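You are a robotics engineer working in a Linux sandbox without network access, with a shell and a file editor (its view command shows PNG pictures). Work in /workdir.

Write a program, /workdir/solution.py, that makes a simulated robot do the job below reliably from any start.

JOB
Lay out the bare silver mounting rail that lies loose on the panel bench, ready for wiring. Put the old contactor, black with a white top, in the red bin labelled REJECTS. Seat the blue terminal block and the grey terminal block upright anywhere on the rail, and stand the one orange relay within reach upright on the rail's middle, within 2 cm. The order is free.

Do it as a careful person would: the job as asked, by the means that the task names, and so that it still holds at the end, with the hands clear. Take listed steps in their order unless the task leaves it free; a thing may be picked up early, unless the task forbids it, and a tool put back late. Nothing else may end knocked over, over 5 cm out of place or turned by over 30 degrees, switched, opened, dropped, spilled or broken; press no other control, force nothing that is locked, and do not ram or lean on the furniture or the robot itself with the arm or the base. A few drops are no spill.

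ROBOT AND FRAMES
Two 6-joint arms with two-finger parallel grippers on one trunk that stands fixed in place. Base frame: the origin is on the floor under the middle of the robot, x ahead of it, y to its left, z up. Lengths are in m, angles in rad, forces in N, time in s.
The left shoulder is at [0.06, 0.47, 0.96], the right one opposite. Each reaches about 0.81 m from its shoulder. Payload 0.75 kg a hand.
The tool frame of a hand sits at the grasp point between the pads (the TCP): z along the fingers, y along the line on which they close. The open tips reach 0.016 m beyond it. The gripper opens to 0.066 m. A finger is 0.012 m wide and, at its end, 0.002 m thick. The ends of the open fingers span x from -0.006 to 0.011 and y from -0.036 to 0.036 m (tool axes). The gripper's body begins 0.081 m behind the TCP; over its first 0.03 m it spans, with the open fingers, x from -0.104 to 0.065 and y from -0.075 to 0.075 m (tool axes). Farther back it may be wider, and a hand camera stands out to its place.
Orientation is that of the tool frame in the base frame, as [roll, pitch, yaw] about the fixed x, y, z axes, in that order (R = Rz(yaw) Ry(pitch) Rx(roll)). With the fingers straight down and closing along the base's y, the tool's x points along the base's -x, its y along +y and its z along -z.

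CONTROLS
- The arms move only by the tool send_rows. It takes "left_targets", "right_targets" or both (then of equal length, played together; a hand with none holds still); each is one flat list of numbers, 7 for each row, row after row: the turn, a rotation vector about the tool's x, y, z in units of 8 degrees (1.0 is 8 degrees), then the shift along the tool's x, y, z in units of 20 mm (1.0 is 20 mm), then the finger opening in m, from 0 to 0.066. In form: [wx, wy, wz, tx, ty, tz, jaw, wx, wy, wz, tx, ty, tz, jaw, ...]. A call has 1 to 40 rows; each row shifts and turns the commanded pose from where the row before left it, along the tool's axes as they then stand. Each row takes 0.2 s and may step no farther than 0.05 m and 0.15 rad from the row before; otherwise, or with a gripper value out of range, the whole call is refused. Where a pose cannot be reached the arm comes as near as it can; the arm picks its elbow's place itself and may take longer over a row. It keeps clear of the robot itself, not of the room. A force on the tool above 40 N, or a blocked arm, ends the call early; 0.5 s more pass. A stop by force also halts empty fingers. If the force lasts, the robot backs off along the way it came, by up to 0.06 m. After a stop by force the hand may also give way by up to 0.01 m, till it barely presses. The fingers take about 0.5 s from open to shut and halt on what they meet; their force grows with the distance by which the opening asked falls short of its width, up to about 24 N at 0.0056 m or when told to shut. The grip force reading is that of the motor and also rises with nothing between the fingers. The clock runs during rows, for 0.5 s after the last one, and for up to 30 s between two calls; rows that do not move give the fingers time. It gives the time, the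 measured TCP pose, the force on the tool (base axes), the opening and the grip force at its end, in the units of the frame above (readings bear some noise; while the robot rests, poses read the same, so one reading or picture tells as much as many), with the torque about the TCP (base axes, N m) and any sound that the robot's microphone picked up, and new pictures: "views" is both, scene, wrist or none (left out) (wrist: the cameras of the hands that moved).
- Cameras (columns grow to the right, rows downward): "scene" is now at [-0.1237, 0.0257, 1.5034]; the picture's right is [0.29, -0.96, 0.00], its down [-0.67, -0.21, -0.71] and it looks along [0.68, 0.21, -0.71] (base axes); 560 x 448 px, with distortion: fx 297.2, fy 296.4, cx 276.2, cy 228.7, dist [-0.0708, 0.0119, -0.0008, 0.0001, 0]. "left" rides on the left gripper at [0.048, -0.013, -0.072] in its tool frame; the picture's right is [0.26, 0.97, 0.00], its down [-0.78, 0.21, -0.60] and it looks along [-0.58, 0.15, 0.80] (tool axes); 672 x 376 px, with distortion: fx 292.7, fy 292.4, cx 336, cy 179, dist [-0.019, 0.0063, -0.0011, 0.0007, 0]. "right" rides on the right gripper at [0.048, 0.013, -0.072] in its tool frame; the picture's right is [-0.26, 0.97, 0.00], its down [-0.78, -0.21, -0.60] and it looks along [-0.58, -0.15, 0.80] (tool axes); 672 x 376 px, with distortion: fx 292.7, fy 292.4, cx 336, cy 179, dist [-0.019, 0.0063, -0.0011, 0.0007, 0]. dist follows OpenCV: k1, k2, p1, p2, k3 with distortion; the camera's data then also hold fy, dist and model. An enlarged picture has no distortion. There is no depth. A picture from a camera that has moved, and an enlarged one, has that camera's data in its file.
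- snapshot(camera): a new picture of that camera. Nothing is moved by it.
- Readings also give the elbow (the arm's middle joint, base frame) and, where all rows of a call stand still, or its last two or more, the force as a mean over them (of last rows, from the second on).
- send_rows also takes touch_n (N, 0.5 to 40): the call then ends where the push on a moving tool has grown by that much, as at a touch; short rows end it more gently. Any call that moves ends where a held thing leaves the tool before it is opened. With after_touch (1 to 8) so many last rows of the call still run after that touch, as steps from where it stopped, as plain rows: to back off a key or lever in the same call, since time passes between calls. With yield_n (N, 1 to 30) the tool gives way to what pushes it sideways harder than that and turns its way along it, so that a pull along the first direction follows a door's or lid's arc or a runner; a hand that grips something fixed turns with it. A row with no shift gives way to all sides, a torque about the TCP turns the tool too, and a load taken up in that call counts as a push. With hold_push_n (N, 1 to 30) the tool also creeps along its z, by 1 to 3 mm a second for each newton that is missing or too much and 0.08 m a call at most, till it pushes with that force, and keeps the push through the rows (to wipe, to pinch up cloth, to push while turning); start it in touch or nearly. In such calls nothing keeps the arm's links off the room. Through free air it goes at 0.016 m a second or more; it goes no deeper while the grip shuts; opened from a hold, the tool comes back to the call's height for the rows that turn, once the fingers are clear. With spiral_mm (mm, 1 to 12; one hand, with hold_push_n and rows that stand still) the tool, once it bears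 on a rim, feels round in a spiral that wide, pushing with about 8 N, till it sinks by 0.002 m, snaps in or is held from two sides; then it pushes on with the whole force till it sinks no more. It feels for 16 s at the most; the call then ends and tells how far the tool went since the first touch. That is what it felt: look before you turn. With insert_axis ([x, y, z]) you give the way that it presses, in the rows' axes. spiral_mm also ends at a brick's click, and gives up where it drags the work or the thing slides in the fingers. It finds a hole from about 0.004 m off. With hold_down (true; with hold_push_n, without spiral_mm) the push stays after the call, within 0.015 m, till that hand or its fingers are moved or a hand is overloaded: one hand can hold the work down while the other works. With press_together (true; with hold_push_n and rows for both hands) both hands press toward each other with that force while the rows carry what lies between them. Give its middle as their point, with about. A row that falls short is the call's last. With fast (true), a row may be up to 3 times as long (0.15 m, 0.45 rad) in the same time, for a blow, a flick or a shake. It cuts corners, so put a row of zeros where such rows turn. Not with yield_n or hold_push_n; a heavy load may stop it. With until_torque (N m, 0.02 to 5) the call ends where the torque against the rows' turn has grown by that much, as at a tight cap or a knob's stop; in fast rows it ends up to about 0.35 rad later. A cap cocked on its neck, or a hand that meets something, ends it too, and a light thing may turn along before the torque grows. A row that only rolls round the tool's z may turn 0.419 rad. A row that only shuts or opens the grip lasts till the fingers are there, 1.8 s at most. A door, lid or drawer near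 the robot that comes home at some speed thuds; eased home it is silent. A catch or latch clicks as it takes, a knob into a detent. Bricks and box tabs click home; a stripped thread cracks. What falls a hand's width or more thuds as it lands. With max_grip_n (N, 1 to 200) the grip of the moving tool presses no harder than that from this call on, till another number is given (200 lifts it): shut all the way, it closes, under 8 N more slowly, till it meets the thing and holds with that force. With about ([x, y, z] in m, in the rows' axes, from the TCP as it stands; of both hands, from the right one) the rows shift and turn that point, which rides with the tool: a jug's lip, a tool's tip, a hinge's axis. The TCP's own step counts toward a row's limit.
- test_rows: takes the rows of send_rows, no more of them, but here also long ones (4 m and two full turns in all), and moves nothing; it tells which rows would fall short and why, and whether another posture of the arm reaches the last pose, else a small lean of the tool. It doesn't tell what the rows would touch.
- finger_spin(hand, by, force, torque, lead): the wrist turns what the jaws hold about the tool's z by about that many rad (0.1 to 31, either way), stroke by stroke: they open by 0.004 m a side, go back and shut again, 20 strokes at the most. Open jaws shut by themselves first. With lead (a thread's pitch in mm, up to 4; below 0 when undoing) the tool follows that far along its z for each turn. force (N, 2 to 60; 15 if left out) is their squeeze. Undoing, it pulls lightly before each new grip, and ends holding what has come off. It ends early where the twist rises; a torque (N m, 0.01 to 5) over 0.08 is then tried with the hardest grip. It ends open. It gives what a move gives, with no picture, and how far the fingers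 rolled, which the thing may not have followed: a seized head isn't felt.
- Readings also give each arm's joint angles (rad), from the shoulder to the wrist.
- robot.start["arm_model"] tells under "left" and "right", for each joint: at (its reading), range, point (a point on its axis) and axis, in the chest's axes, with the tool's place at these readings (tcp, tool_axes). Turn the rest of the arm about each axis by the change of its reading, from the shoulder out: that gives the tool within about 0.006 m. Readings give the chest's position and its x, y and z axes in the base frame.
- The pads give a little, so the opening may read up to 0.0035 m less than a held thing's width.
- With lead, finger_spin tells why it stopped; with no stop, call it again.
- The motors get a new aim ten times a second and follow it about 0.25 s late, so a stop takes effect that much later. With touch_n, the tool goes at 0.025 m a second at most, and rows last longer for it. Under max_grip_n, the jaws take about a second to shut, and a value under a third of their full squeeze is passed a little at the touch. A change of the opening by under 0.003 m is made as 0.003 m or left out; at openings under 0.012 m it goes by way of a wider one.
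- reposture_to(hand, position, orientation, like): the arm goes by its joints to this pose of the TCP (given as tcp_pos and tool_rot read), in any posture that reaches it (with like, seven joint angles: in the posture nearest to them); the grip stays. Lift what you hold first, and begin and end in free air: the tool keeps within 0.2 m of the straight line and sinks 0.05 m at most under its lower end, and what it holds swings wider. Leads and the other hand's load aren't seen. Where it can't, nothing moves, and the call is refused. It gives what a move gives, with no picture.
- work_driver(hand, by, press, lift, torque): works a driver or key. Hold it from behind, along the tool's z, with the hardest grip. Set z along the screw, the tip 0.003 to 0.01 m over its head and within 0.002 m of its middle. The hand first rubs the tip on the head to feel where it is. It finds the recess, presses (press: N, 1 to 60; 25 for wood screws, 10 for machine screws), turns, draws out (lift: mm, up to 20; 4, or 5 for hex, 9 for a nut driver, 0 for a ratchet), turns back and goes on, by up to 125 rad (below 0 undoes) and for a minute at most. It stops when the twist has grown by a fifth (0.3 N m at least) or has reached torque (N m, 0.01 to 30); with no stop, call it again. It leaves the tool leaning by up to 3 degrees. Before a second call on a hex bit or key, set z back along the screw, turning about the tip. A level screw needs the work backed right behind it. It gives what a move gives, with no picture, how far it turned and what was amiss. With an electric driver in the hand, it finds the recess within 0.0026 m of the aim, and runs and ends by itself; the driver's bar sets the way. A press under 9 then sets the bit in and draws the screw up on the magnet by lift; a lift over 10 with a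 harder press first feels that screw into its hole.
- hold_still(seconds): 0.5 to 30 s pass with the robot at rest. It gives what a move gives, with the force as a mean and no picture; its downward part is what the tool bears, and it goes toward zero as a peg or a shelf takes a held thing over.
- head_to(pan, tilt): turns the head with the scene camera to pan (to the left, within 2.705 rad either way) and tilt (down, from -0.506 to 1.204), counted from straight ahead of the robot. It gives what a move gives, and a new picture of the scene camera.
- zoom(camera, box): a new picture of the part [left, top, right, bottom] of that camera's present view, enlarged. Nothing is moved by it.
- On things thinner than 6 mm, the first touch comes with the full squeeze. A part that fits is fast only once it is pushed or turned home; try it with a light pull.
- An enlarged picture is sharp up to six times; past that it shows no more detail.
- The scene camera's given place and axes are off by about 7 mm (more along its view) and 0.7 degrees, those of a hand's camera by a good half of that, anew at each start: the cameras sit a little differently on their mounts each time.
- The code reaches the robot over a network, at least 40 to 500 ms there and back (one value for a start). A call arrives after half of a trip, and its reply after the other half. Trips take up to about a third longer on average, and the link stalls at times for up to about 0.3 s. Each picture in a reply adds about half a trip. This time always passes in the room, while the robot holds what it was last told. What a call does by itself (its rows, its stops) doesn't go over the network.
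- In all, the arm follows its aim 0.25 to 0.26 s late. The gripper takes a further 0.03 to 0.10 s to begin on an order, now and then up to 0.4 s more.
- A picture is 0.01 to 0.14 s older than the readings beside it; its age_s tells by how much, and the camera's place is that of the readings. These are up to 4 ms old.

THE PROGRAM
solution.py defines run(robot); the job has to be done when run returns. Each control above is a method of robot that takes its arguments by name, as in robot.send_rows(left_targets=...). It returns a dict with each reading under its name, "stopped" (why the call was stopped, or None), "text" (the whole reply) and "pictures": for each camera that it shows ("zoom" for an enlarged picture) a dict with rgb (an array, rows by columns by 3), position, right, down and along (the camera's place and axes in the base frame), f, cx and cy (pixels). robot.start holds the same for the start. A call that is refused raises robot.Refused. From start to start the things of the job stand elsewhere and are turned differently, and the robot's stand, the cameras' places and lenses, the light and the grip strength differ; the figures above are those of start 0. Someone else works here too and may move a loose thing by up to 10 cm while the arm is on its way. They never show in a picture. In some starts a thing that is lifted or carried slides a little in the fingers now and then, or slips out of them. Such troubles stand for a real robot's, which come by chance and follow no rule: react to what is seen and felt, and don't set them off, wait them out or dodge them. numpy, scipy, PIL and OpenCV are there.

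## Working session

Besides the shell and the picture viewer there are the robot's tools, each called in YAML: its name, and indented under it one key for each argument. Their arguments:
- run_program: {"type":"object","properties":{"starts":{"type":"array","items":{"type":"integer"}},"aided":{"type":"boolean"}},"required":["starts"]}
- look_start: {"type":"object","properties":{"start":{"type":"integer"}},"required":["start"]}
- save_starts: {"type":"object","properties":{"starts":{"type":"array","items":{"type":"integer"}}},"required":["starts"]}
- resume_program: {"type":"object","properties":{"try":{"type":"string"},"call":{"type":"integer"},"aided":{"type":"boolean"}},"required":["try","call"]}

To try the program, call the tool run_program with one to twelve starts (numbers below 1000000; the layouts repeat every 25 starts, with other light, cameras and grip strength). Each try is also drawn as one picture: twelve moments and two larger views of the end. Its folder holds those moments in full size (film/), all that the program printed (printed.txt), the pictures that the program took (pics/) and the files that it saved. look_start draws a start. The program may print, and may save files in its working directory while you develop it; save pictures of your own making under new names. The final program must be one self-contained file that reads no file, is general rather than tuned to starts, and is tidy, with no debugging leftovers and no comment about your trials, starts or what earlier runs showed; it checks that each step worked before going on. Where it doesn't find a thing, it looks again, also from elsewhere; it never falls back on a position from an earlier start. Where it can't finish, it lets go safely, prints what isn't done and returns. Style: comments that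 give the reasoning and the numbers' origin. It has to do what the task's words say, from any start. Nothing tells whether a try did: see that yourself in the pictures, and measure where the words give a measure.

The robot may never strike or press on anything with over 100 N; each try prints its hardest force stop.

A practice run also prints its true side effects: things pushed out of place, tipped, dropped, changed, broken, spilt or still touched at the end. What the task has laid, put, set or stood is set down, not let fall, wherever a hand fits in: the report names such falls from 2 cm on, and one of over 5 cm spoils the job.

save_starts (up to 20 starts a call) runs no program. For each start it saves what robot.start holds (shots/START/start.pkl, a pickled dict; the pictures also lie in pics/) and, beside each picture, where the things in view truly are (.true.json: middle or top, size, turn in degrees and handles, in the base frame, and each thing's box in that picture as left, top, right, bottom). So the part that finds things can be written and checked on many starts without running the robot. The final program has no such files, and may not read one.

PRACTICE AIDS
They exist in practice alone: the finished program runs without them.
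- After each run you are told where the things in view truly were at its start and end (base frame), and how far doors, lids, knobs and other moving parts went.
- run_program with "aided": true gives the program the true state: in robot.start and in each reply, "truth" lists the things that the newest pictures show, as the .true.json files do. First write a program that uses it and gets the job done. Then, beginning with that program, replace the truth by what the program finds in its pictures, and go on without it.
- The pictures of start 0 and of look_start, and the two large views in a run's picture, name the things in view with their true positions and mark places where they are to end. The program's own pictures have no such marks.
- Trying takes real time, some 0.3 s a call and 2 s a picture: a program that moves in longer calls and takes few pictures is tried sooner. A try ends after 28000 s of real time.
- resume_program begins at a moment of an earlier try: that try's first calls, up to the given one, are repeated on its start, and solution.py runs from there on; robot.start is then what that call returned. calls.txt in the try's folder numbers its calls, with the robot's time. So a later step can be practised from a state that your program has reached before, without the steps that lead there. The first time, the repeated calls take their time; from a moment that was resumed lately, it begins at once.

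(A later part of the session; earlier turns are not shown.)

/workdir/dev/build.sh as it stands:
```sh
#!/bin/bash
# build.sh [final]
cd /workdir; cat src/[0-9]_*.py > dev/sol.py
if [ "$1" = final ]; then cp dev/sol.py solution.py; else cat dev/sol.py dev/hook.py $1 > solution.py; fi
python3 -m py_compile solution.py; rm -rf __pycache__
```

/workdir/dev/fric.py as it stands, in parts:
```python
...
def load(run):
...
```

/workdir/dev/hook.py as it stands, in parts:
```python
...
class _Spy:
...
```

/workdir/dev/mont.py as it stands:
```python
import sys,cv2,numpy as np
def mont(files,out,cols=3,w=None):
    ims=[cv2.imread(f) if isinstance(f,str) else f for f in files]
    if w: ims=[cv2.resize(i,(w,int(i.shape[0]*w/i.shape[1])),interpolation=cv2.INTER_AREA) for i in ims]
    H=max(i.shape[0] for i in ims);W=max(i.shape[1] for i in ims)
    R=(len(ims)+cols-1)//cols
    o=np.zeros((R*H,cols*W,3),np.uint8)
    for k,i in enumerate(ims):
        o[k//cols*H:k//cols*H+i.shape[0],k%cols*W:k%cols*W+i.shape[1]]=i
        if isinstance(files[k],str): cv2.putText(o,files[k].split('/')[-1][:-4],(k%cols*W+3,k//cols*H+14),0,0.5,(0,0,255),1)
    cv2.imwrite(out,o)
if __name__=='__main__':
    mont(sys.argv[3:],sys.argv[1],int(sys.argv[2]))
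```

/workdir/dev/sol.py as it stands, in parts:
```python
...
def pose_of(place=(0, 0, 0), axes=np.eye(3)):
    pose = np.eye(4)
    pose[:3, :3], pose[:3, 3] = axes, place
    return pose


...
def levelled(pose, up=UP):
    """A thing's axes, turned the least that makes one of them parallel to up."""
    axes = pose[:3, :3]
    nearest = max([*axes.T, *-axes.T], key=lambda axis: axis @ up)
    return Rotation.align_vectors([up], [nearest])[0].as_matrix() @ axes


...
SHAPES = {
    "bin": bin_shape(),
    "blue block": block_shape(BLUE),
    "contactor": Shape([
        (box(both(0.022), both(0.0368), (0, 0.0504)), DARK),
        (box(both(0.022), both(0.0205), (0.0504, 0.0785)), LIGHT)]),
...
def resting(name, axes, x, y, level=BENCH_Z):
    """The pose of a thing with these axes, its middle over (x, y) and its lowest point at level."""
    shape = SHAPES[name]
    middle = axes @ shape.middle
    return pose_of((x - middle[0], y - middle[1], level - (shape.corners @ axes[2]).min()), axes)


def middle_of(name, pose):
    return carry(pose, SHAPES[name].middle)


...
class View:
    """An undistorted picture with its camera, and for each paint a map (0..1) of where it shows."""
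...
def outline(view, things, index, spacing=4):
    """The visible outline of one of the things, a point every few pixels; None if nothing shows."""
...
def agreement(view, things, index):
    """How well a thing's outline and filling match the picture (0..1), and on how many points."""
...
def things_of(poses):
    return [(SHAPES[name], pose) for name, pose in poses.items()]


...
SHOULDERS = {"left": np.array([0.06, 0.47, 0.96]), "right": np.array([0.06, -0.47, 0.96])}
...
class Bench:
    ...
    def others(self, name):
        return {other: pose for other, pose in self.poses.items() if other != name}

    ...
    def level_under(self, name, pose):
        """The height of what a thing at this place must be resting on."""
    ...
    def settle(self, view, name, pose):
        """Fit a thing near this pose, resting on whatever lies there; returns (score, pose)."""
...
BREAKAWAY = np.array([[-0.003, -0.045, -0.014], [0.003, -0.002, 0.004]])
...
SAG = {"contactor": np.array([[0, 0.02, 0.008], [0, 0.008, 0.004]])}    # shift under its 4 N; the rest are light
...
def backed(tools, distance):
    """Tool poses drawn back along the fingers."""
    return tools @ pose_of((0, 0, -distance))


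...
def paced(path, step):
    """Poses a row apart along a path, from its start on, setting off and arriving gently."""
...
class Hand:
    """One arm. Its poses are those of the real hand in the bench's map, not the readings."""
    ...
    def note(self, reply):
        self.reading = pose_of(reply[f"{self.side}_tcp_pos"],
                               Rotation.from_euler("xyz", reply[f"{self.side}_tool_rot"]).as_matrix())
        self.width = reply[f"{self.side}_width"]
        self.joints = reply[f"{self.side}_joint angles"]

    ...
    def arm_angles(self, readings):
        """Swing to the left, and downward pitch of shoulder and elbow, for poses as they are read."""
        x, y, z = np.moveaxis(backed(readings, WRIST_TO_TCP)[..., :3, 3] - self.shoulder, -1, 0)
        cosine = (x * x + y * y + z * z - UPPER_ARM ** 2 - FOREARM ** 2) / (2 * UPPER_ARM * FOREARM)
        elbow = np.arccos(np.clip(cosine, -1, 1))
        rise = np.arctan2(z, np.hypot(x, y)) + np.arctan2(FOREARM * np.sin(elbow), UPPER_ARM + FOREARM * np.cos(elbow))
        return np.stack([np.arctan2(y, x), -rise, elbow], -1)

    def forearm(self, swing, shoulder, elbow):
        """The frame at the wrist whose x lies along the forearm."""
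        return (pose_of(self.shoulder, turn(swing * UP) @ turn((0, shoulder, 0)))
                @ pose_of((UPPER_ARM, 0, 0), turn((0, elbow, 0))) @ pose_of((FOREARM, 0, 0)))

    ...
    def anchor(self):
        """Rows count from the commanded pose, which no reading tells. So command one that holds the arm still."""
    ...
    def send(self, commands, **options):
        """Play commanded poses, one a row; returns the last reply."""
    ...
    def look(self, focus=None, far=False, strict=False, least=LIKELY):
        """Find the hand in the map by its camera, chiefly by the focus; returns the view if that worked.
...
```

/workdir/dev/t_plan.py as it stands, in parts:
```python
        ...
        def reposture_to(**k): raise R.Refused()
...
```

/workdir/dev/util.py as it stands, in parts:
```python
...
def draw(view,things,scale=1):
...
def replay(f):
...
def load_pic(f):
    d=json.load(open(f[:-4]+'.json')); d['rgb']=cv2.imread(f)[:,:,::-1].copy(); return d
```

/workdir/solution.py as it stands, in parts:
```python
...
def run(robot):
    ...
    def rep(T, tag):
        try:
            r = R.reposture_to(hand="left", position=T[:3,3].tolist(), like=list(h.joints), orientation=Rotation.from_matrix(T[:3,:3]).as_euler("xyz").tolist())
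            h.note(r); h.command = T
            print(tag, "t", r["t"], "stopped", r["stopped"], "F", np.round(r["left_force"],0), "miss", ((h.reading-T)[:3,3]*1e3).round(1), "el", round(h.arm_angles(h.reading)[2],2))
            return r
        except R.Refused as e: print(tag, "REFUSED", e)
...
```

run_program:
  starts: [0]

```text
start 0: the program ran to its end; ended at 63 s after 32 calls; force stops 0; side effects: none; picture: runs/019_start0/film.png
truly, at the start (base frame, m): contactor middle [0.431, -0.065, 0.9], turned -135.0 degrees; terminal block middle [0.308, 0.068, 0.882], turned 128.0 degrees; mounting rail middle [0.491, -0.02, 0.864], turned -56.0 degrees; terminal block middle [0.599, -0.121, 0.882], turned 148.0 degrees; relay middle [0.492, -0.13, 0.887], turned 74.0 degrees
truly, at the end (base frame, m): contactor middle [0.431, -0.065, 0.9], turned -135.0 degrees; terminal block middle [0.308, 0.068, 0.882], turned 128.0 degrees; mounting rail middle [0.491, -0.02, 0.864], turned -56.0 degrees; terminal block middle [0.599, -0.121, 0.882], turned 148.0 degrees; relay middle [0.492, -0.13, 0.887], turned 74.0 degrees; picking bin middle [0.651, 0.287, 0.895], turned 102.0 degrees; insulated screwdriver middle [0.858, 0.221, 0.874], turned -135.0 degrees
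near t 18.9 stopped None F [-17.   2.  -4.] miss [-2.7  1.  -9.6] el 1.21
out t 21.0 stopped None F [-30.   0. -10.] miss [  0.6   0.6 -10.7] el 0.28
up t 22.2 stopped None F [14.  0. -0.] miss [  9.2   0.5 -38. ] el 0.28
ROWS fine
near t 25.9 stopped None F [4. 1. 7.] miss [ 0.9  0.1 -7. ] el 1.19
out t 28.0 stopped None F [-30.  -1. -11.] miss [  0.2  -0.1 -10.9] el 0.3
up t 29.1 stopped None F [10. -1. -2.] miss [  9.2   0.3 -38.8] el 0.29
IN t 31.1 stopped None F [21. -0.  7.] miss [  7.5   0.2 -26.3] el 1.07
near t 32.4 stopped None F [ 6. -0.  6.] miss [ 0.8  0.1 -8.7] el 1.2
out t 34.4 stopped None F [-31.  -1. -10.] miss [ -0.   -0.1 -11.4] el 0.37
up t 35.6 stopped None F [ 3. -0. -6.] miss [  9.    0.2 -39.4] el 0.36
ROWS fine
near t 39.4 stopped None F [6. 0. 7.] miss [ 0.5 -0.2 -7.9] el 1.2
out t 41.4 stopped None F [-31.  -0. -10.] miss [  0.4  -0.2 -10.3] el 0.35
up t 42.6 stopped None F [10. -1. -3.] miss [  8.9  -0.2 -37.4] el 0.35
IN t 44.5 stopped None F [20. -0.  7.] miss [  6.7   0.  -26.1] el 1.08
near t 45.7 stopped None F [5. 2. 6.] miss [ 0.3  0.  -6.5] el 1.2
out t 47.6 stopped None F [-30.  -0. -10.] miss [ -0.5  -0.1 -11. ] el 0.49
up t 48.7 stopped None F [ 1. -0. -7.] miss [  8.7   0.2 -39.5] el 0.47
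ROWS fine
near t 52.4 stopped None F [4. 0. 6.] miss [ 0.7 -0.2 -6.5] el 1.2
out t 54.3 stopped None F [-30.   0. -10.] miss [  0.2  -0.1 -10.9] el 0.48
up t 55.5 stopped None F [ 2. -0. -7.] miss [  8.6   0.2 -39. ] el 0.47
IN t 57.2 stopped None F [21.  0.  8.] miss [  7.3   0.  -25.9] el 1.07
near t 58.5 stopped None F [5. 0. 6.] miss [ 0.6  0.1 -7.1] el 1.2
out t 60.6 stopped None F [-30.  -0.  -9.] miss [  0.6   0.  -10.8] el 0.29
up t 61.8 stopped None F [ 1. -0. -7.] miss [  9.3   0.  -40.5] el 0.29
small in t 63.0 stopped None F [36. -0. 12.] miss [  8.5   0.  -35.5] el 0.37
```

```bash
cd /workdir && sed -n 150,157p runs/017_start215/calls.txt && cat > dev/x_rep.py <<'EOF'

def run(robot):
    R = _Spy(robot)
    h = Hand.__new__(Hand); h.robot = R; h.side = "left"; h.shoulder = SHOULDERS["left"]; h.error = np.eye(4); h.opening = 0; h.held = "contactor"
    h.breakaway = BREAKAWAY - SAG["contactor"]; h.note(robot.start)
    a0 = h.arm_angles(h.reading); ax = h.reading[:3,:3].copy(); print(a0)
    def rep(T, tag):
        try:
            r = R.reposture_to(hand="left", position=T[:3,3].tolist(), like=list(h.joints), orientation=Rotation.from_matrix(T[:3,:3]).as_euler("xyz").tolist())
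            h.note(r); h.command = T
            print(tag, "stopped", r["stopped"], "F", np.round(r["left_force"],0), "miss", ((h.reading-T)[:3,3]*1e3).round(1), "el", round(h.arm_angles(h.reading)[2],2), "w", h.width)
            return r
        except R.Refused as e: print(tag, "REFUSED", e)
    def at(d, z):
        rr = np.sqrt(d*d-(z-0.96)**2)
        w = h.shoulder + np.array([rr*np.cos(a0[0]), rr*np.sin(a0[0]), z-0.96])
        return pose_of(w + 0.2*ax[:,2], ax)
    z0 = backed(h.reading, 0.2)[2,3] + 0.06; print(z0)
    rep(at(0.589, z0+0.03), "up"); rep(at(0.52, z0+0.03), "IN")
    for d in (0.595, 0.585, 0.57):
      for way in ("rows", "rep"):
        rep(at(0.52,z0), "near"); rep(at(d,z0), "out"); rep(at(d,z0+0.07), "up")
        if way == "rep": rep(at(0.52,z0+0.07), "IN")
        else:
            try: h.send(list(paced(np.array([h.command, at(0.52,z0+0.07)]), 0.02))); print("ROWS fine")
            except Trouble as e: print("ROWS:", e)
EOF
dev/build.sh dev/x_rep.py; ls runs/017_start215 | head -5
```

```text
150 632.1 s send_rows
151 640.7 s send_rows
152 641.5 s send_rows
153 642.2 s send_rows
154 646.1 s send_rows
155 646.9 s reposture_to
156 649.5 s send_rows
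157 650.3 s reposture_to
calls.txt
dev.txt
film
film.png
look002.pkl
```

resume_program:
  try: "017_start215"
  call: 153

```text
start 215: the program ran to its end; ended at 676 s after 29 calls; force stops 16, the hardest at 48 N; side effects: new contactor is still touched; picture: runs/020_start215/film.png
truly, at the start (base frame, m): contactor middle [0.608, -0.075, 0.9], turned -107.0 degrees; terminal block middle [0.44, 0.147, 0.882], turned 116.0 degrees; mounting rail middle [0.453, 0.018, 0.864], turned 155.0 degrees; terminal block middle [0.641, 0.12, 0.882], turned 88.0 degrees; relay middle [0.553, -0.139, 0.887], turned -53.0 degrees
truly, at the end (base frame, m): contactor middle [0.686, 0.401, 1.005], turned 165.0 degrees; terminal block middle [0.44, 0.147, 0.882], turned 116.0 degrees; mounting rail middle [0.453, 0.019, 0.864], turned 155.0 degrees; terminal block middle [0.392, 0.047, 0.889], turned 65.0 degrees; relay middle [0.454, 0.018, 0.895], turned -24.0 degrees; picking bin middle [0.794, 0.389, 0.895], turned 133.0 degrees; insulated screwdriver middle [0.979, 0.342, 0.874], turned -135.0 degrees; cable gland middle [0.916, 0.166, 0.878], turned -135.0 degrees
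truly, parts that move: top panel bench drawer slides from 0 (shut) to 540 (open) mm: 0 at the start, 0 to 0 on the way, 0 at the end; marker printer print button slides from 0 (shut) to 4 (open) mm: -0 at the start, -0 to -0 on the way, -0 at the end; marker printer power switch turns from 0 (shut) to 50 (open) degrees: -0 at the start, -0 to -0 on the way, -0 at the end; second panel bench drawer slides from 0 (shut) to 540 (open) mm: 0 at the start, 0 to 0 on the way, 0 at the end
rce on the tool passed its limit at 48 N (the readings are from after the stop); the commanded pose is now the measured one F [-31.   2. -13.] miss [ 107.7   -5.2 -129.9] el 0.52 w 0.0421
near stopped stopped (left hand): the force on the tool passed its limit at 40 N (the readings are from after the stop); the commanded pose is now the measured one F [-29.   1. -10.] miss [ 52.3  -3.  -82.1] el 0.66 w 0.0421
out stopped None F [-16.   2. -10.] miss [  0.6  -0.3 -35.6] el 0.55 w 0.0421
up stopped stopped (left hand): the force on the tool passed its limit at 40 N (the readings are from after the stop); the commanded pose is now the measured one F [13. -1.  4.] miss [  28.1   -1.7 -115.5] el 0.56 w 0.0421
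ROWS: the left arm was stopped
near stopped None F [26. -2.  0.] miss [  5.1  -0.9 -39.3] el 1.07 w 0.0421
out stopped None F [-33.   2. -14.] miss [ -0.6  -0.3 -19.7] el 0.55 w 0.0421
up stopped stopped (left hand): the force on the tool passed its limit at 40 N (the readings are from after the stop); the commanded pose is now the measured one F [2. 0. 1.] miss [  22.7   -1.4 -101.4] el 0.54 w 0.0421
IN stopped stopped (left hand): the force on the tool passed its limit at 48 N (the readings are from after the stop); the commanded pose is now the measured one F [-27.   2. -12.] miss [  91.5   -2.9 -124.6] el 0.66 w 0.0426
near stopped stopped (left hand): the force on the tool passed its limit at 40 N (the readings are from after the stop); the commanded pose is now the measured one F [-24.   1. -10.] miss [ 35.9  -1.4 -85.9] el 0.82 w 0.0424
out stopped None F [-12.   0. -10.] miss [  1.2   0.7 -37.1] el 0.71 w 0.0424
up stopped stopped (left hand): the force on the tool passed its limit at 40 N (the readings are from after the stop); the commanded pose is now the measured one F [-4. -0. -2.] miss [  26.4   -0.8 -112.5] el 0.7 w 0.0424
ROWS: the left arm fell short
near stopped None F [14. -0. -3.] miss [  2.6   0.5 -38.9] el 1.09 w 0.0424
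out stopped None F [-30.   1. -14.] miss [ -1.    0.6 -18.9] el 0.72 w 0.0424
up stopped stopped (left hand): the force on the tool passed its limit at 40 N (the readings are from after the stop); the commanded pose is now the measured one F [ 1. -0.  0.] miss [ 20.7  -0.3 -99.4] el 0.72 w 0.0424
IN stopped stopped (left hand): the force on the tool passed its limit at 48 N (the readings are from after the stop); the commanded pose is now the measured one F [-21.   1. -10.] miss [  65.8   -1.2 -124.5] el 0.85 w 0.0419
```

```bash
cd /workdir; cat runs/020_start215/printed.txt | cut -c1-260
```

```text
[-0.  -0.6  0.5]
1.2130279552480472
up stopped stopped (left hand): the force on the tool passed its limit at 40 N (the readings are from after the stop); the commanded pose is now the measured one F [-7.  0. -3.] miss [  21.6   -0.2 -111.3] el 0.49 w 0.0416
IN stopped stopped (left hand): the force on the tool passed its limit at 40 N (the readings are from after the stop); the commanded pose is now the measured one F [-28.   1. -11.] miss [  72.4   -4.2 -109.3] el 0.74 w 0.0416
near stopped None F [26. -0. -1.] miss [  5.2  -0.7 -38.7] el 1.08 w 0.0416
out stopped None F [-36.   0. -15.] miss [ -0.1  -1.1 -19.8] el 0.4 w 0.0416
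up stopped stopped (left hand): the force on the tool passed its limit at 40 N (the readings are from after the stop); the commanded pose is now the measured one F [-0. -1. -1.] miss [  23.1   -1.5 -102.5] el 0.39 w 0.0416
ROWS: the left arm was stopped
near stopped stopped (left hand): the force on the tool passed its limit at 40 N (the readings are from after the stop); the commanded pose is now the measured one F [-30.   1. -10.] miss [ 55.7  -2.8 -79.6] el 0.6 w 0.0416
out stopped None F [-18.   1.  -6.] miss [ -0.6   0.9 -21.2] el 0.41 w 0.0416
up stopped stopped (left hand): the force on the tool passed its limit at 40 N (the readings are from after the stop); the commanded pose is now the measured one F [-26.   1. -10.] miss [  21.6   -0.3 -106. ] el 0.41 w 0.0416
IN stopped stopped (left hand): the force on the tool passed its limit at 48 N (the readings are from after the stop); the commanded pose is now the measured one F [-31.   2. -13.] miss [ 107.7   -5.2 -129.9] el 0.52 w 0.0421
near stopped stopped (left hand): the force on the tool passed its limit at 40 N (the readings are from after the stop); the commanded pose is now the measured one F [-29.   1. -10.] miss [ 52.3  -3.  -82.1] el 0.66 w 0.0421
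out stopped None F [-16.   2. -10.] miss [  0.6  -0.3 -35.6] el 0.55 w 0.0421
up stopped stopped (left hand): the force on the tool passed its limit at 40 N (the readings are from after the stop); the commanded pose is now the measured one F [13. -1.  4.] miss [  28.1   -1.7 -115.5] el 0.56 w 0.0421
ROWS: the left arm was stopped
near stopped None F [26. -2.  0.] miss [  5.1  -0.9 -39.3] el 1.07 w 0.0421
out stopped None F [-33.   2. -14.] miss [ -0.6  -0.3 -19.7] el 0.55 w 0.0421
up stopped stopped (left hand): the force on the tool passed its limit at 40 N (the readings are from after the stop); the commanded pose is now the measured one F [2. 0. 1.] miss [  22.7   -1.4 -101.4] el 0.54 w 0.0421
IN stopped stopped (left hand): the force on the tool passed its limit at 48 N (the readings are from after the stop); the commanded pose is now the measured one F [-27.   2. -12.] miss [  91.5   -2.9 -124.6] el 0.66 w 0.0426
near stopped stopped (left hand): the force on the tool passed its limit at 40 N (the readings are from after the stop); the commanded pose is now the measured one F [-24.   1. -10.] miss [ 35.9  -1.4 -85.9] el 0.82 w 0.0424
out stopped None F [-12.   0. -10.] miss [  1.2   0.7 -37.1] el 0.71 w 0.0424
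up stopped stopped (left hand): the force on the tool passed its limit at 40 N (the readings are from after the stop); the commanded pose is now the measured one F [-4. -0. -2.] miss [  26.4   -0.8 -112.5] el 0.7 w 0.0424
ROWS: the left arm fell short
near stopped None F [14. -0. -3.] miss [  2.6   0.5 -38.9] el 1.09 w 0.0424
out stopped None F [-30.   1. -14.] miss [ -1.    0.6 -18.9] el 0.72 w 0.0424
up stopped stopped (left hand): the force on the tool passed its limit at 40 N (the readings are from after the stop); the commanded pose is now the measured one F [ 1. -0.  0.] miss [ 20.7  -0.3 -99.4] el 0.72 w 0.0424
IN stopped stopped (left hand): the force on the tool passed its limit at 48 N (the readings are from after the stop); the commanded pose is now the measured one F [-21.   1. -10.] miss [  65.8   -1.2 -124.5] el 0.85 w 0.0419
```

```bash
cd /workdir && cat > dev/x_base.py <<'EOF'

def setup(robot):
    R = _Spy(robot)
    h = Hand.__new__(Hand); h.robot = R; h.side = "left"; h.shoulder = SHOULDERS["left"]; h.error = np.eye(4); h.opening = 0; h.held = "contactor"
    h.breakaway = np.array([[-0.003, -0.073, -0.02], [0.003, -0.02, -0.005]]); h.note(robot.start); h.anchor()
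    ax = h.reading[:3,:3].copy()
    def at(sh, el, sw=-0.04):
        return pose_of(h.forearm(sw, sh, el)[:3,3] + 0.2*ax[:,2], ax)
    def rows(seq):
        """seq: (sh, el) commands"""
        try: r = h.send([at(*s) for s in seq]); return "ok  " + state(r)
        except Trouble as e: return "STOP " + str(_LAST["reply"]["stopped"])[11:18] + state(_LAST["reply"])
    def state(r):
        a = h.arm_angles(h.reading); F = np.array(r["left_force"])
        return f" sh{a[1]*1e3:.0f} el{a[2]*1e3:.0f} lead {(h.lead*1e3)[1:].round().astype(int)} F{F[0]:.0f},{F[2]:.0f} j{r['left_joint angles'][1]:.3f},{r['left_joint angles'][3]:.3f}"
    def cmd(): return h.arm_angles(h.command)[1:]
    def line(to, rate):
        a = cmd(); n = int(np.abs(np.array(to) - a).max() / rate) + 1
        return list(np.linspace(a, to, n + 1)[1:])
    return h, at, rows, cmd, line
EOF
cat dev/x_base.py > dev/x_rep.py; cat >> dev/x_rep.py <<'EOF'
def run(robot):
    h, at, rows, cmd, line = setup(robot)
    print("start", cmd())
    print(rows(line(cmd() + (0, -0.04), 0.008)))
    for k in range(9): print("static", rows([cmd() + (-0.01, 0)]))
    for rate in (0.005, 0.012, 0.025):
        for ext in (0, 0.3):
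            print("down", rows(line((-0.68, 0.5), 0.01)))
            print("prep", rows(line((-0.69, 0.46), 0.01)))
            print("UP", rate, ext, rows(line(cmd() + (-0.12, -0.12 * ext), rate)))
EOF
dev/build.sh dev/x_rep.py
```

```text
(no output)
```

resume_program:
  try: "017_start215"
  call: 153

```text
start 215: the program ran to its end; ended at 702 s after 30 calls; force stops 1, the hardest at 40 N; side effects: new contactor is still touched; picture: runs/021_start215/film.png
truly, at the start (base frame, m): contactor middle [0.608, -0.075, 0.9], turned -107.0 degrees; terminal block middle [0.44, 0.147, 0.882], turned 116.0 degrees; mounting rail middle [0.453, 0.018, 0.864], turned 155.0 degrees; terminal block middle [0.641, 0.12, 0.882], turned 88.0 degrees; relay middle [0.553, -0.139, 0.887], turned -53.0 degrees
truly, at the end (base frame, m): contactor middle [0.708, 0.402, 1.086], turned 160.0 degrees; terminal block middle [0.44, 0.147, 0.882], turned 116.0 degrees; mounting rail middle [0.453, 0.019, 0.864], turned 155.0 degrees; terminal block middle [0.392, 0.047, 0.889], turned 65.0 degrees; relay middle [0.454, 0.018, 0.895], turned -24.0 degrees; picking bin middle [0.795, 0.388, 0.895], turned 133.0 degrees; insulated screwdriver middle [0.979, 0.342, 0.874], turned -135.0 degrees; cable gland middle [0.916, 0.166, 0.878], turned -135.0 degrees
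truly, parts that move: marker printer power switch turns from 0 (shut) to 50 (open) degrees: -0 at the start, -0 to -0 on the way, -0 at the end; marker printer print button slides from 0 (shut) to 4 (open) mm: -0 at the start, -0 to -0 on the way, -0 at the end
start [-0.6  0.5]
ok   sh-570 el453 lead [-47 -27] F-12,-13 j0.806,0.646
static ok   sh-573 el453 lead [-54 -27] F7,-7 j0.806,0.641
static ok   sh-573 el450 lead [-64 -24] F2,-13 j0.805,0.641
static ok   sh-582 el452 lead [-65 -26] F14,-8 j0.796,0.641
static ok   sh-586 el444 lead [-71 -18] F8,-10 j0.791,0.635
static ok   sh-592 el438 lead [-76 -12] F4,-12 j0.787,0.627
static ok   sh-600 el434 lead [-77  -8] F7,-11 j0.778,0.625
static STOP row 1 ( sh-619 el440 lead [-47 -13] F11,5 j0.757,0.634
static ok   sh-620 el436 lead [-56  -8] F-10,-13 j0.757,0.630
static ok   sh-621 el432 lead [-65  -5] F-5,-13 j0.756,0.625
down ok   sh-622 el498 lead [-58   2] F32,5 j0.756,0.688
prep ok   sh-625 el479 lead [-65 -19] F-2,-11 j0.754,0.665
UP 0.005 0 ok   sh-738 el462 lead [-72  -2] F19,-4 j0.639,0.656
down ok   sh-665 el504 lead [-15  -4] F2,3 j0.712,0.696
prep ok   sh-664 el476 lead [-26 -16] F-29,-14 j0.714,0.665
UP 0.005 0.3 ok   sh-739 el432 lead [-71  -8] F16,-4 j0.639,0.623
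down ok   sh-663 el497 lead [-17   3] F2,4 j0.716,0.688
prep ok   sh-659 el475 lead [-31 -15] F-25,-14 j0.717,0.670
UP 0.012 0 ok   sh-746 el471 lead [-64 -11] F36,6 j0.630,0.663
down ok   sh-664 el504 lead [-16  -4] F-2,2 j0.712,0.698
prep ok   sh-665 el480 lead [-25 -20] F-24,-13 j0.714,0.670
UP 0.012 0.3 ok   sh-749 el452 lead [-61 -28] F7,-10 j0.630,0.641
down ok   sh-666 el505 lead [-14  -5] F4,5 j0.710,0.696
prep ok   sh-666 el485 lead [-24 -25] F-24,-14 j0.710,0.675
UP 0.025 0 ok   sh-739 el460 lead [-71   0] F16,-4 j0.639,0.651
down ok   sh-666 el503 lead [-14  -3] F-2,1 j0.710,0.696
prep ok   sh-667 el489 lead [-23 -29] F-14,-10 j0.710,0.679
UP 0.025 0.3 ok   sh-742 el436 lead [-68 -12] F2,-12 j0.635,0.628
```

```bash
cd /workdir; cat $(ls -d runs/* | tail -1)/printed.txt | cut -c1-200
```

```text
start [-0.6  0.5]
ok   sh-570 el453 lead [-47 -27] F-12,-13 j0.806,0.646
static ok   sh-573 el453 lead [-54 -27] F7,-7 j0.806,0.641
static ok   sh-573 el450 lead [-64 -24] F2,-13 j0.805,0.641
static ok   sh-582 el452 lead [-65 -26] F14,-8 j0.796,0.641
static ok   sh-586 el444 lead [-71 -18] F8,-10 j0.791,0.635
static ok   sh-592 el438 lead [-76 -12] F4,-12 j0.787,0.627
static ok   sh-600 el434 lead [-77  -8] F7,-11 j0.778,0.625
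static STOP row 1 ( sh-619 el440 lead [-47 -13] F11,5 j0.757,0.634
static ok   sh-620 el436 lead [-56  -8] F-10,-13 j0.757,0.630
static ok   sh-621 el432 lead [-65  -5] F-5,-13 j0.756,0.625
down ok   sh-622 el498 lead [-58   2] F32,5 j0.756,0.688
prep ok   sh-625 el479 lead [-65 -19] F-2,-11 j0.754,0.665
UP 0.005 0 ok   sh-738 el462 lead [-72  -2] F19,-4 j0.639,0.656
down ok   sh-665 el504 lead [-15  -4] F2,3 j0.712,0.696
prep ok   sh-664 el476 lead [-26 -16] F-29,-14 j0.714,0.665
UP 0.005 0.3 ok   sh-739 el432 lead [-71  -8] F16,-4 j0.639,0.623
down ok   sh-663 el497 lead [-17   3] F2,4 j0.716,0.688
prep ok   sh-659 el475 lead [-31 -15] F-25,-14 j0.717,0.670
UP 0.012 0 ok   sh-746 el471 lead [-64 -11] F36,6 j0.630,0.663
down ok   sh-664 el504 lead [-16  -4] F-2,2 j0.712,0.698
prep ok   sh-665 el480 lead [-25 -20] F-24,-13 j0.714,0.670
UP 0.012 0.3 ok   sh-749 el452 lead [-61 -28] F7,-10 j0.630,0.641
down ok   sh-666 el505 lead [-14  -5] F4,5 j0.710,0.696
prep ok   sh-666 el485 lead [-24 -25] F-24,-14 j0.710,0.675
UP 0.025 0 ok   sh-739 el460 lead [-71   0] F16,-4 j0.639,0.651
down ok   sh-666 el503 lead [-14  -3] F-2,1 j0.710,0.696
prep ok   sh-667 el489 lead [-23 -29] F-14,-10 j0.710,0.679
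UP 0.025 0.3 ok   sh-742 el436 lead [-68 -12] F2,-12 j0.635,0.628
```

```bash
cd /workdir && grep -n "survey\|TROUBLE\|MOVE" runs/017_start208/dev.txt | cut -c1-230; grep -n -B4 "TROUBLE" runs/017_start208/dev.txt | cut -c1-230; echo; sed -n 140,160p runs/017_start215/dev.txt | cut -c1-230
```

```text
7:survey1 bin 0.75 632,248,0 y10 l0 | blue 1.00 387,50,0 y15 l0 | cont 0.99 534,-7,0 y146 l0 | rela 1.00 551,-94,0 y81 l0 | rail 0.97 372,-44,0 y134 l0 | grey 1.00 687,-96,-0 y8 l0  23s
8:MOVE contactor left cost 7.0 w41 gc1 skew 0 tilt 45 reach 0.545 -> bin [616.4 245.5]
31:survey10 bin 0.78 632,248,0 y10 l0 | blue 1.00 387,51,0 y16 l0 | rela 1.00 551,-94,-0 y82 l0 | rail 0.98 372,-44,0 y134 l0 | grey 1.00 686,-96,-0 y7 l0 | cont 0.76 619,242,3 y102 l0 DONE  15s
32:MOVE relay right cost 4.1 w35 gc0 skew 0 tilt 37 reach 0.545 -> rail [371.5 -44.1]
66:survey24 bin 0.78 632,248,0 y10 l0 | blue 1.00 387,51,0 y16 l0 | rail 0.97 372,-44,-0 y134 l0 | grey 1.00 687,-96,0 y7 l0 | cont 0.76 619,242,3 y102 l0 DONE | rela 0.94 379,-43,8 y44 l0 DONE  18s
67:MOVE grey block right cost 17.3 w16 gc2 skew 0 tilt 53 reach 0.589 -> rail [323.5   6.9]
92: TROUBLE(set) the rail is not where it was
106:survey38 bin 0.79 632,248,0 y10 l0 | blue 1.00 387,50,0 y16 l0 | rail 0.96 372,-44,0 y134 l0 | cont 0.76 619,242,3 y102 l0 DONE | rela 0.94 380,-43,7 y45 l0 DONE | grey 0.81 326,7,8 y44 l0 DONE  14s
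107:MOVE blue block right cost 12.2 w16 gc4 skew 0 tilt 23 reach 0.575 -> rail [419.9 -94.2]
134:survey47 bin 0.78 632,248,0 y10 l0 | rail 0.99 372,-43,0 y134 l0 | cont 0.61 619,242,3 y101 l0 DONE | rela 0.94 380,-43,7 y44 l0 DONE | grey 0.78 325,7,8 y43 l0 DONE | blue 0.90 425,-96,8 y45 l0 DONE  22s
88-    go 47mm miss [-0.4  1.1  0.8] 0.5deg d405 legs 2 F15 t=411 lead [ -5  -5 -12] sh [-57  -5] 
89-  look32 rail   dp [0.1 2.9 0.1] dr [ 0.1 -0.1 -0.1] bin0.09/30 rail0.98/23 rela0.59/168 fing0.97/57 held1.00/91 dgrip [ 0.1  0.  -0. ] [-0.  -0.   0.1] low 32.0 lean 0.6
90-    go 13mm miss [-0.2 -1.  -0.8] 0.5deg d399 legs 1 F7 t=414 lead [-2 -3  7] sh [-57  -3] 
91-  look33 rail  FAIL dp [-8.1 -1.5  5.2] dr [-0.1  0.1 -0.4] bin0.74/31 rail0.65/51 rela0.35/196 fing0.95/57 held0.94/91 dgrip [-0.2 -0.   0.2] [-0.  -0.2  0. ] low 23.8 lean 0.3
92: TROUBLE(set) the rail is not where it was

    go 50mm miss [ 1.7 -0.7 -7.1] 0.5deg d595 legs 14 F26 t=826 lead [  0 -29  -7] sh [-58 -14] 
    go 644mm miss [ 1.5 -0.9  4.1] 1.1deg d523 legs 21 F20 t=860 lead [  6  -4 -14] sh [-58  -4] 
survey44 bin 0.91 791,402,0 y132 l0 | blue 0.95 434,161,-0 y115 l0 | rail 0.99 447,33,-0 y155 l0 | grey 0.92 387,61,8 y66 l0 DONE | rela 0.88 447,32,8 y67 l0 DONE MISSING 15s
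AROUND ['contactor']
    go 591mm miss [0.2 1.  1.1] 0.3deg d531 legs 4 F7 t=892 lead [-5 -4 -4] sh [-58  -4] 
  look45 None far  dp [ 0.1 -2.1 -0.4] dr [ 1.2 -0.2  0. ] blue1.00/49 rail1.00/33 grey0.82/31 rela0.98/65 fing0.89/128
    go 592mm miss [-2.2  0.1 -0.3] 0.3deg d519 legs 5 F19 t=908 lead [  1   4 -21] sh [-58   4] 
 still []
MOVE contactor right cost 60.1 w41 gc1 skew 0 tilt 45 reach 0.537 -> None [424. -64.]
    go 710mm miss [ -5.5   2.3 -12.3] 1.7deg d468 legs 3 F8 t=924 lead [ -5   1 -11] sh [-51   1] 
  look46 contactor far FAIL dp [  1.9  -6.8 -33.5] dr [-1.6  6.6 -1.6] cont0.11/172 fing0.98/110
  look47 None far UNSEEN dp [-0.3 -0.2 -0.5] dr [-0.  0. -0.] fing0.96/110
  look48 contactor far FAIL dp [ -6.3  -5.9 -33.2] dr [-1.7  4.2 -1.8] cont0.15/164 fing0.97/110
 TROUBLE(take) the contactor is not where it was
    go 51mm miss [-1.   1.4  8.8] 1.3deg d462 legs 1 F20 t=930 lead [ -7 -35 -14] sh [-35   1] 
    go 677mm miss [-4.   1.6  2.3] 0.4deg d495 legs 3 F18 t=938 lead [  4  12 -29] sh [-35  12] 
survey49 bin 0.94 791,402,0 y133 l0 | blue 1.00 434,161,-0 y115 l0 | rail 0.99 447,33,-0 y155 l0 | grey 0.92 387,61,8 y66 l0 DONE | rela 0.88 447,32,8 y67 l0 DONE MISSING 22s
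AROUND ['contactor']
    go 592mm miss [ 0.6  1.3 -2.1] 1.1deg d529 legs 4 F12 t=976 lead [-2 -5 -3] sh [-58  -5] 
  look50 None far  dp [ 0.1 -1.9  1.6] dr [ 0.4 -0.1 -0. ] blue1.00/49 rail1.00/35 grey0.81/31 rela0.98/66 fing0.89/128
    go 590mm miss [-1.1  2.9  3. ] 1.2deg d520 legs 5 F20 t=993 lead [ -1  -2 -11] sh [-58  -2] 
```

View /workdir/runs/017_start215/v044_survey.jpg

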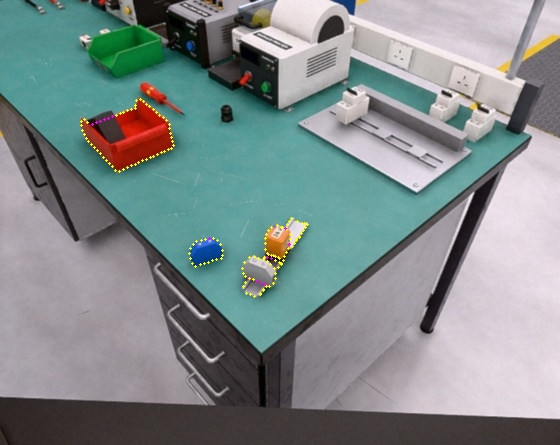

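```bash
cd /workdir && grep -n "survey" runs/017_start210/dev.txt | head -9 | cut -c1-250; grep -n -B8 "^survey85" runs/017_start210/dev.txt | cut -c1-230; ls runs/017_start210/pics | grep zoom.png | head -40 | tr '\n' ' '; grep -n zoom runs/017_start210/calls.txt | head -30 | tr '\n' ';'
```

```text
7:survey1 bin 0.79 784,309,0 y136 l0 | blue 0.95 535,211,0 y98 l0 | cont 0.97 527,-144,0 y27 l0 | rela 0.97 553,-242,0 y8 l0 | rail 0.97 422,-16,0 y166 l0 | grey 1.00 642,108,0 y102 l0  27s
36:survey11 bin 0.79 784,309,0 y136 l0 | blue 0.95 535,211,0 y98 l0 | rela 0.97 553,-242,-0 y7 l0 | rail 0.97 422,-16,-0 y166 l0 | grey 1.00 642,108,0 y102 l0 | cont 1.00 421,-97,0 y101 l0  8s
51:survey16 bin 0.79 784,309,0 y136 l0 | blue 0.95 535,211,0 y98 l0 | rela 0.97 553,-242,-0 y7 l0 | rail 0.97 422,-16,-0 y166 l0 | grey 1.00 642,108,0 y101 l0 | cont 1.00 420,-94,0 y101 l0  8s
75:survey25 bin 0.84 785,309,0 y137 l0 | blue 0.95 535,211,0 y98 l0 | rela 0.97 553,-242,-0 y7 l0 | rail 0.96 422,-16,0 y166 l0 | grey 1.00 642,108,0 y102 l0 | cont 0.95 779,323,3 y152 l0 DONE  3s
104:survey35 bin 0.84 785,309,0 y137 l0 | blue 0.95 535,211,0 y98 l0 | rail 0.94 422,-16,0 y166 l0 | grey 1.00 642,108,0 y102 l0 | cont 0.90 779,323,3 y153 l0 DONE | rela 0.82 423,-15,8 y74 l0 DONE  3s
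128:survey44 bin 0.84 785,309,0 y137 l0 | rail 0.83 422,-16,0 y166 l0 | grey 1.00 642,108,0 y101 l0 | cont 0.92 779,323,3 y152 l0 DONE | rela 0.81 423,-16,7 y75 l0 DONE | blue 1.00 354,-2,8 y75 l0 DONE  3s
179:survey61 bin 0.84 785,309,0 y137 l0 | rail 0.85 422,-16,0 y166 l0 | cont 0.91 779,323,3 y152 l0 DONE | rela 0.92 420,-15,8 y76 l0 DONE | blue 1.00 354,-2,8 y75 l0 DONE | grey 0.94 613,109,0 y140 l0  10s
215:survey73 bin 0.84 785,309,0 y137 l0 | rail 0.85 422,-16,0 y166 l0 | cont 0.89 779,323,3 y152 l0 DONE | rela 0.92 420,-15,8 y76 l0 DONE | blue 1.00 354,-2,8 y75 l0 DONE | grey 1.00 504,110,0 y117 l0  10s
246:survey85 bin 0.84 785,309,0 y137 l0 | rail 0.76 750,-408,-0 y135 l0 | cont 0.92 779,323,3 y153 l0 DONE | rela 0.94 428,-16,0 y76 l0 | blue 1.00 360,-2,0 y75 l0 | grey 0.93 505,-34,0 y80 l0  21s
238-  look82 rail   dp [-0.5  0.  -1.7] dr [-0.2 -0.3  0.1] rail0.88/58 rela0.74/53 fing0.85/74 held0.88/117 dgrip [-0.1 -0.1  0.1] [0.4 0.3 0.1] low 20.5 lean 0.6
239-    go 16mm miss [ 0.4 -0.1  4.6] 0.8deg d575 legs 1 F9 t=1144 lead [  2  17 -36] sh [-42   9] 
240-  look83 rail   dp [-0.8  1.2  0.5] dr [-0.3 -0.4  0.1] rail0.91/66 rela0.85/71 fing0.85/63 held0.81/116 dgrip [-0.8 -0.2 -0.4] [ 0.  -2.1  0.5] low 8.8 lean 3.0
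241-    go 9mm miss [3.9 2.7 8.9] 1.1deg d581 legs 10 F20 t=1161 lead [ -7  25 -39] sh [-42   9] 
242-  look84 rail   dp [0.2 0.3 0.1] dr [-0.  -0.2  0.1] rail0.93/63 rela0.86/70 fing0.89/64 held0.84/113 dgrip [ 0.4 -0.1  0.2] [ 0.3  0.6 -0. ] low 10.0 lean 0.3
243-  fingers 39 -> 38.9
244-    go 52mm miss [ 2.2 -1.6 11.7] 1.1deg d584 legs 10 F24 t=1178 lead [  4 -41 -28] sh [-41   9] 
245-    go 848mm miss [0.6 6.4 2.6] 1.4deg d506 legs 22 F19 t=1219 lead [-12  -1 -31] sh [-41  -1] 
246:survey85 bin 0.84 785,309,0 y137 l0 | rail 0.76 750,-408,-0 y135 l0 | cont 0.92 779,323,3 y153 l0 DONE | rela 0.94 428,-16,0 y76 l0 | blue 1.00 360,-2,0 y75 l0 | grey 0.93 505,-34,0 y80 l0  21s
013_zoom.png 014_zoom.png 057_zoom.png 058_zoom.png 080_zoom.png 081_zoom.png 126_zoom.png 161_zoom.png 193_zoom.png 229_zoom.png 245_zoom.png 274_zoom.png 275_zoom.png 304_zoom.png 324_zoom.png 325_zoom.png 367_zoom.png 368_zoom.png 414_zoom.png 439_zoom.png 440_zoom.png 474_zoom.png 475_zoom.png 508_zoom.png 533_zoom.png 534_zoom.png 580_zoom.png 605_zoom.png 606_zoom.png 626_zoom.png 627_zoom.png 669_zoom.png 670_zoom.png 707_zoom.png 708_zoom.png 740_zoom.png 741_zoom.png 771_zoom.png 772_zoom.png 803_zoom.png 10:10 25.2 s zoom;11:11 31.0 s zoom;42:42 132.3 s zoom;43:43 133.6 s zoom;60:60 197.8 s zoom;61:61 199.1 s zoom;97:97 376.2 s zoom;128:128 467.9 s zoom;157:157 580.8 s zoom;189:189 709.2 s zoom;204:204 768.0 s zoom;230:230 889.2 s zoom;231:231 891.5 s zoom;258:258 1002.8 s zoom;277:277 1069.0 s zoom;278:278 1071.5 s zoom;317:317 1219.6 s zoom;318:318 1223.9 s zoom;362:362 1398.8 s zoom;386:386 1446.0 s zoom;387:387 1449.0 s zoom;420:420 1545.8 s zoom;421:421 1548.5 s zoom;452:452 1693.6 s zoom;476:476 1754.0 s zoom;477:477 1756.9 s zoom;522:522 1915.7 s zoom;546:546 2013.7 s zoom;547:547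 2016.8 s zoom;566:566 2070.5 s zoom;
```

```bash
cd /workdir && dev/build.sh final && cd dev && cat > t16.py <<'EOF'
from util import *
run='../runs/017_start210'
h,focus,k=replay(run+'/look084.pkl'); h.look(focus,**k)
b=h.bench; _,b.top,b.clutter=pickle.load(open(run+'/map073.pkl','rb'))
pose=h.pose@h.grip; b.poses['grey block']=resting('grey block',levelled(pose),*middle_of('grey block',pose)[:2],b.level_under('grey block',pose))
ims=[]
for f in('367','368'):
    v=View(load_pic(f'{run}/pics/{f}_zoom.png'))
    th=[(SHAPES['rail'],b.poses['rail'])]+things_of(b.others('rail'))
    print(agreement(v,th,0),len(outline(v,th[:1],0).points) if outline(v,th[:1],0) else None,b.settle(v,'rail',b.poses['rail'])[0])
    ims.append(draw(v,th,2))
cv2.imwrite('/tmp/a.png',ims[0])
EOF
OMP_NUM_THREADS=1 python3 t16.py
```

```text
(0.95, 20) 73 0.523038605230386
(0.0, 0) None 0.0
```

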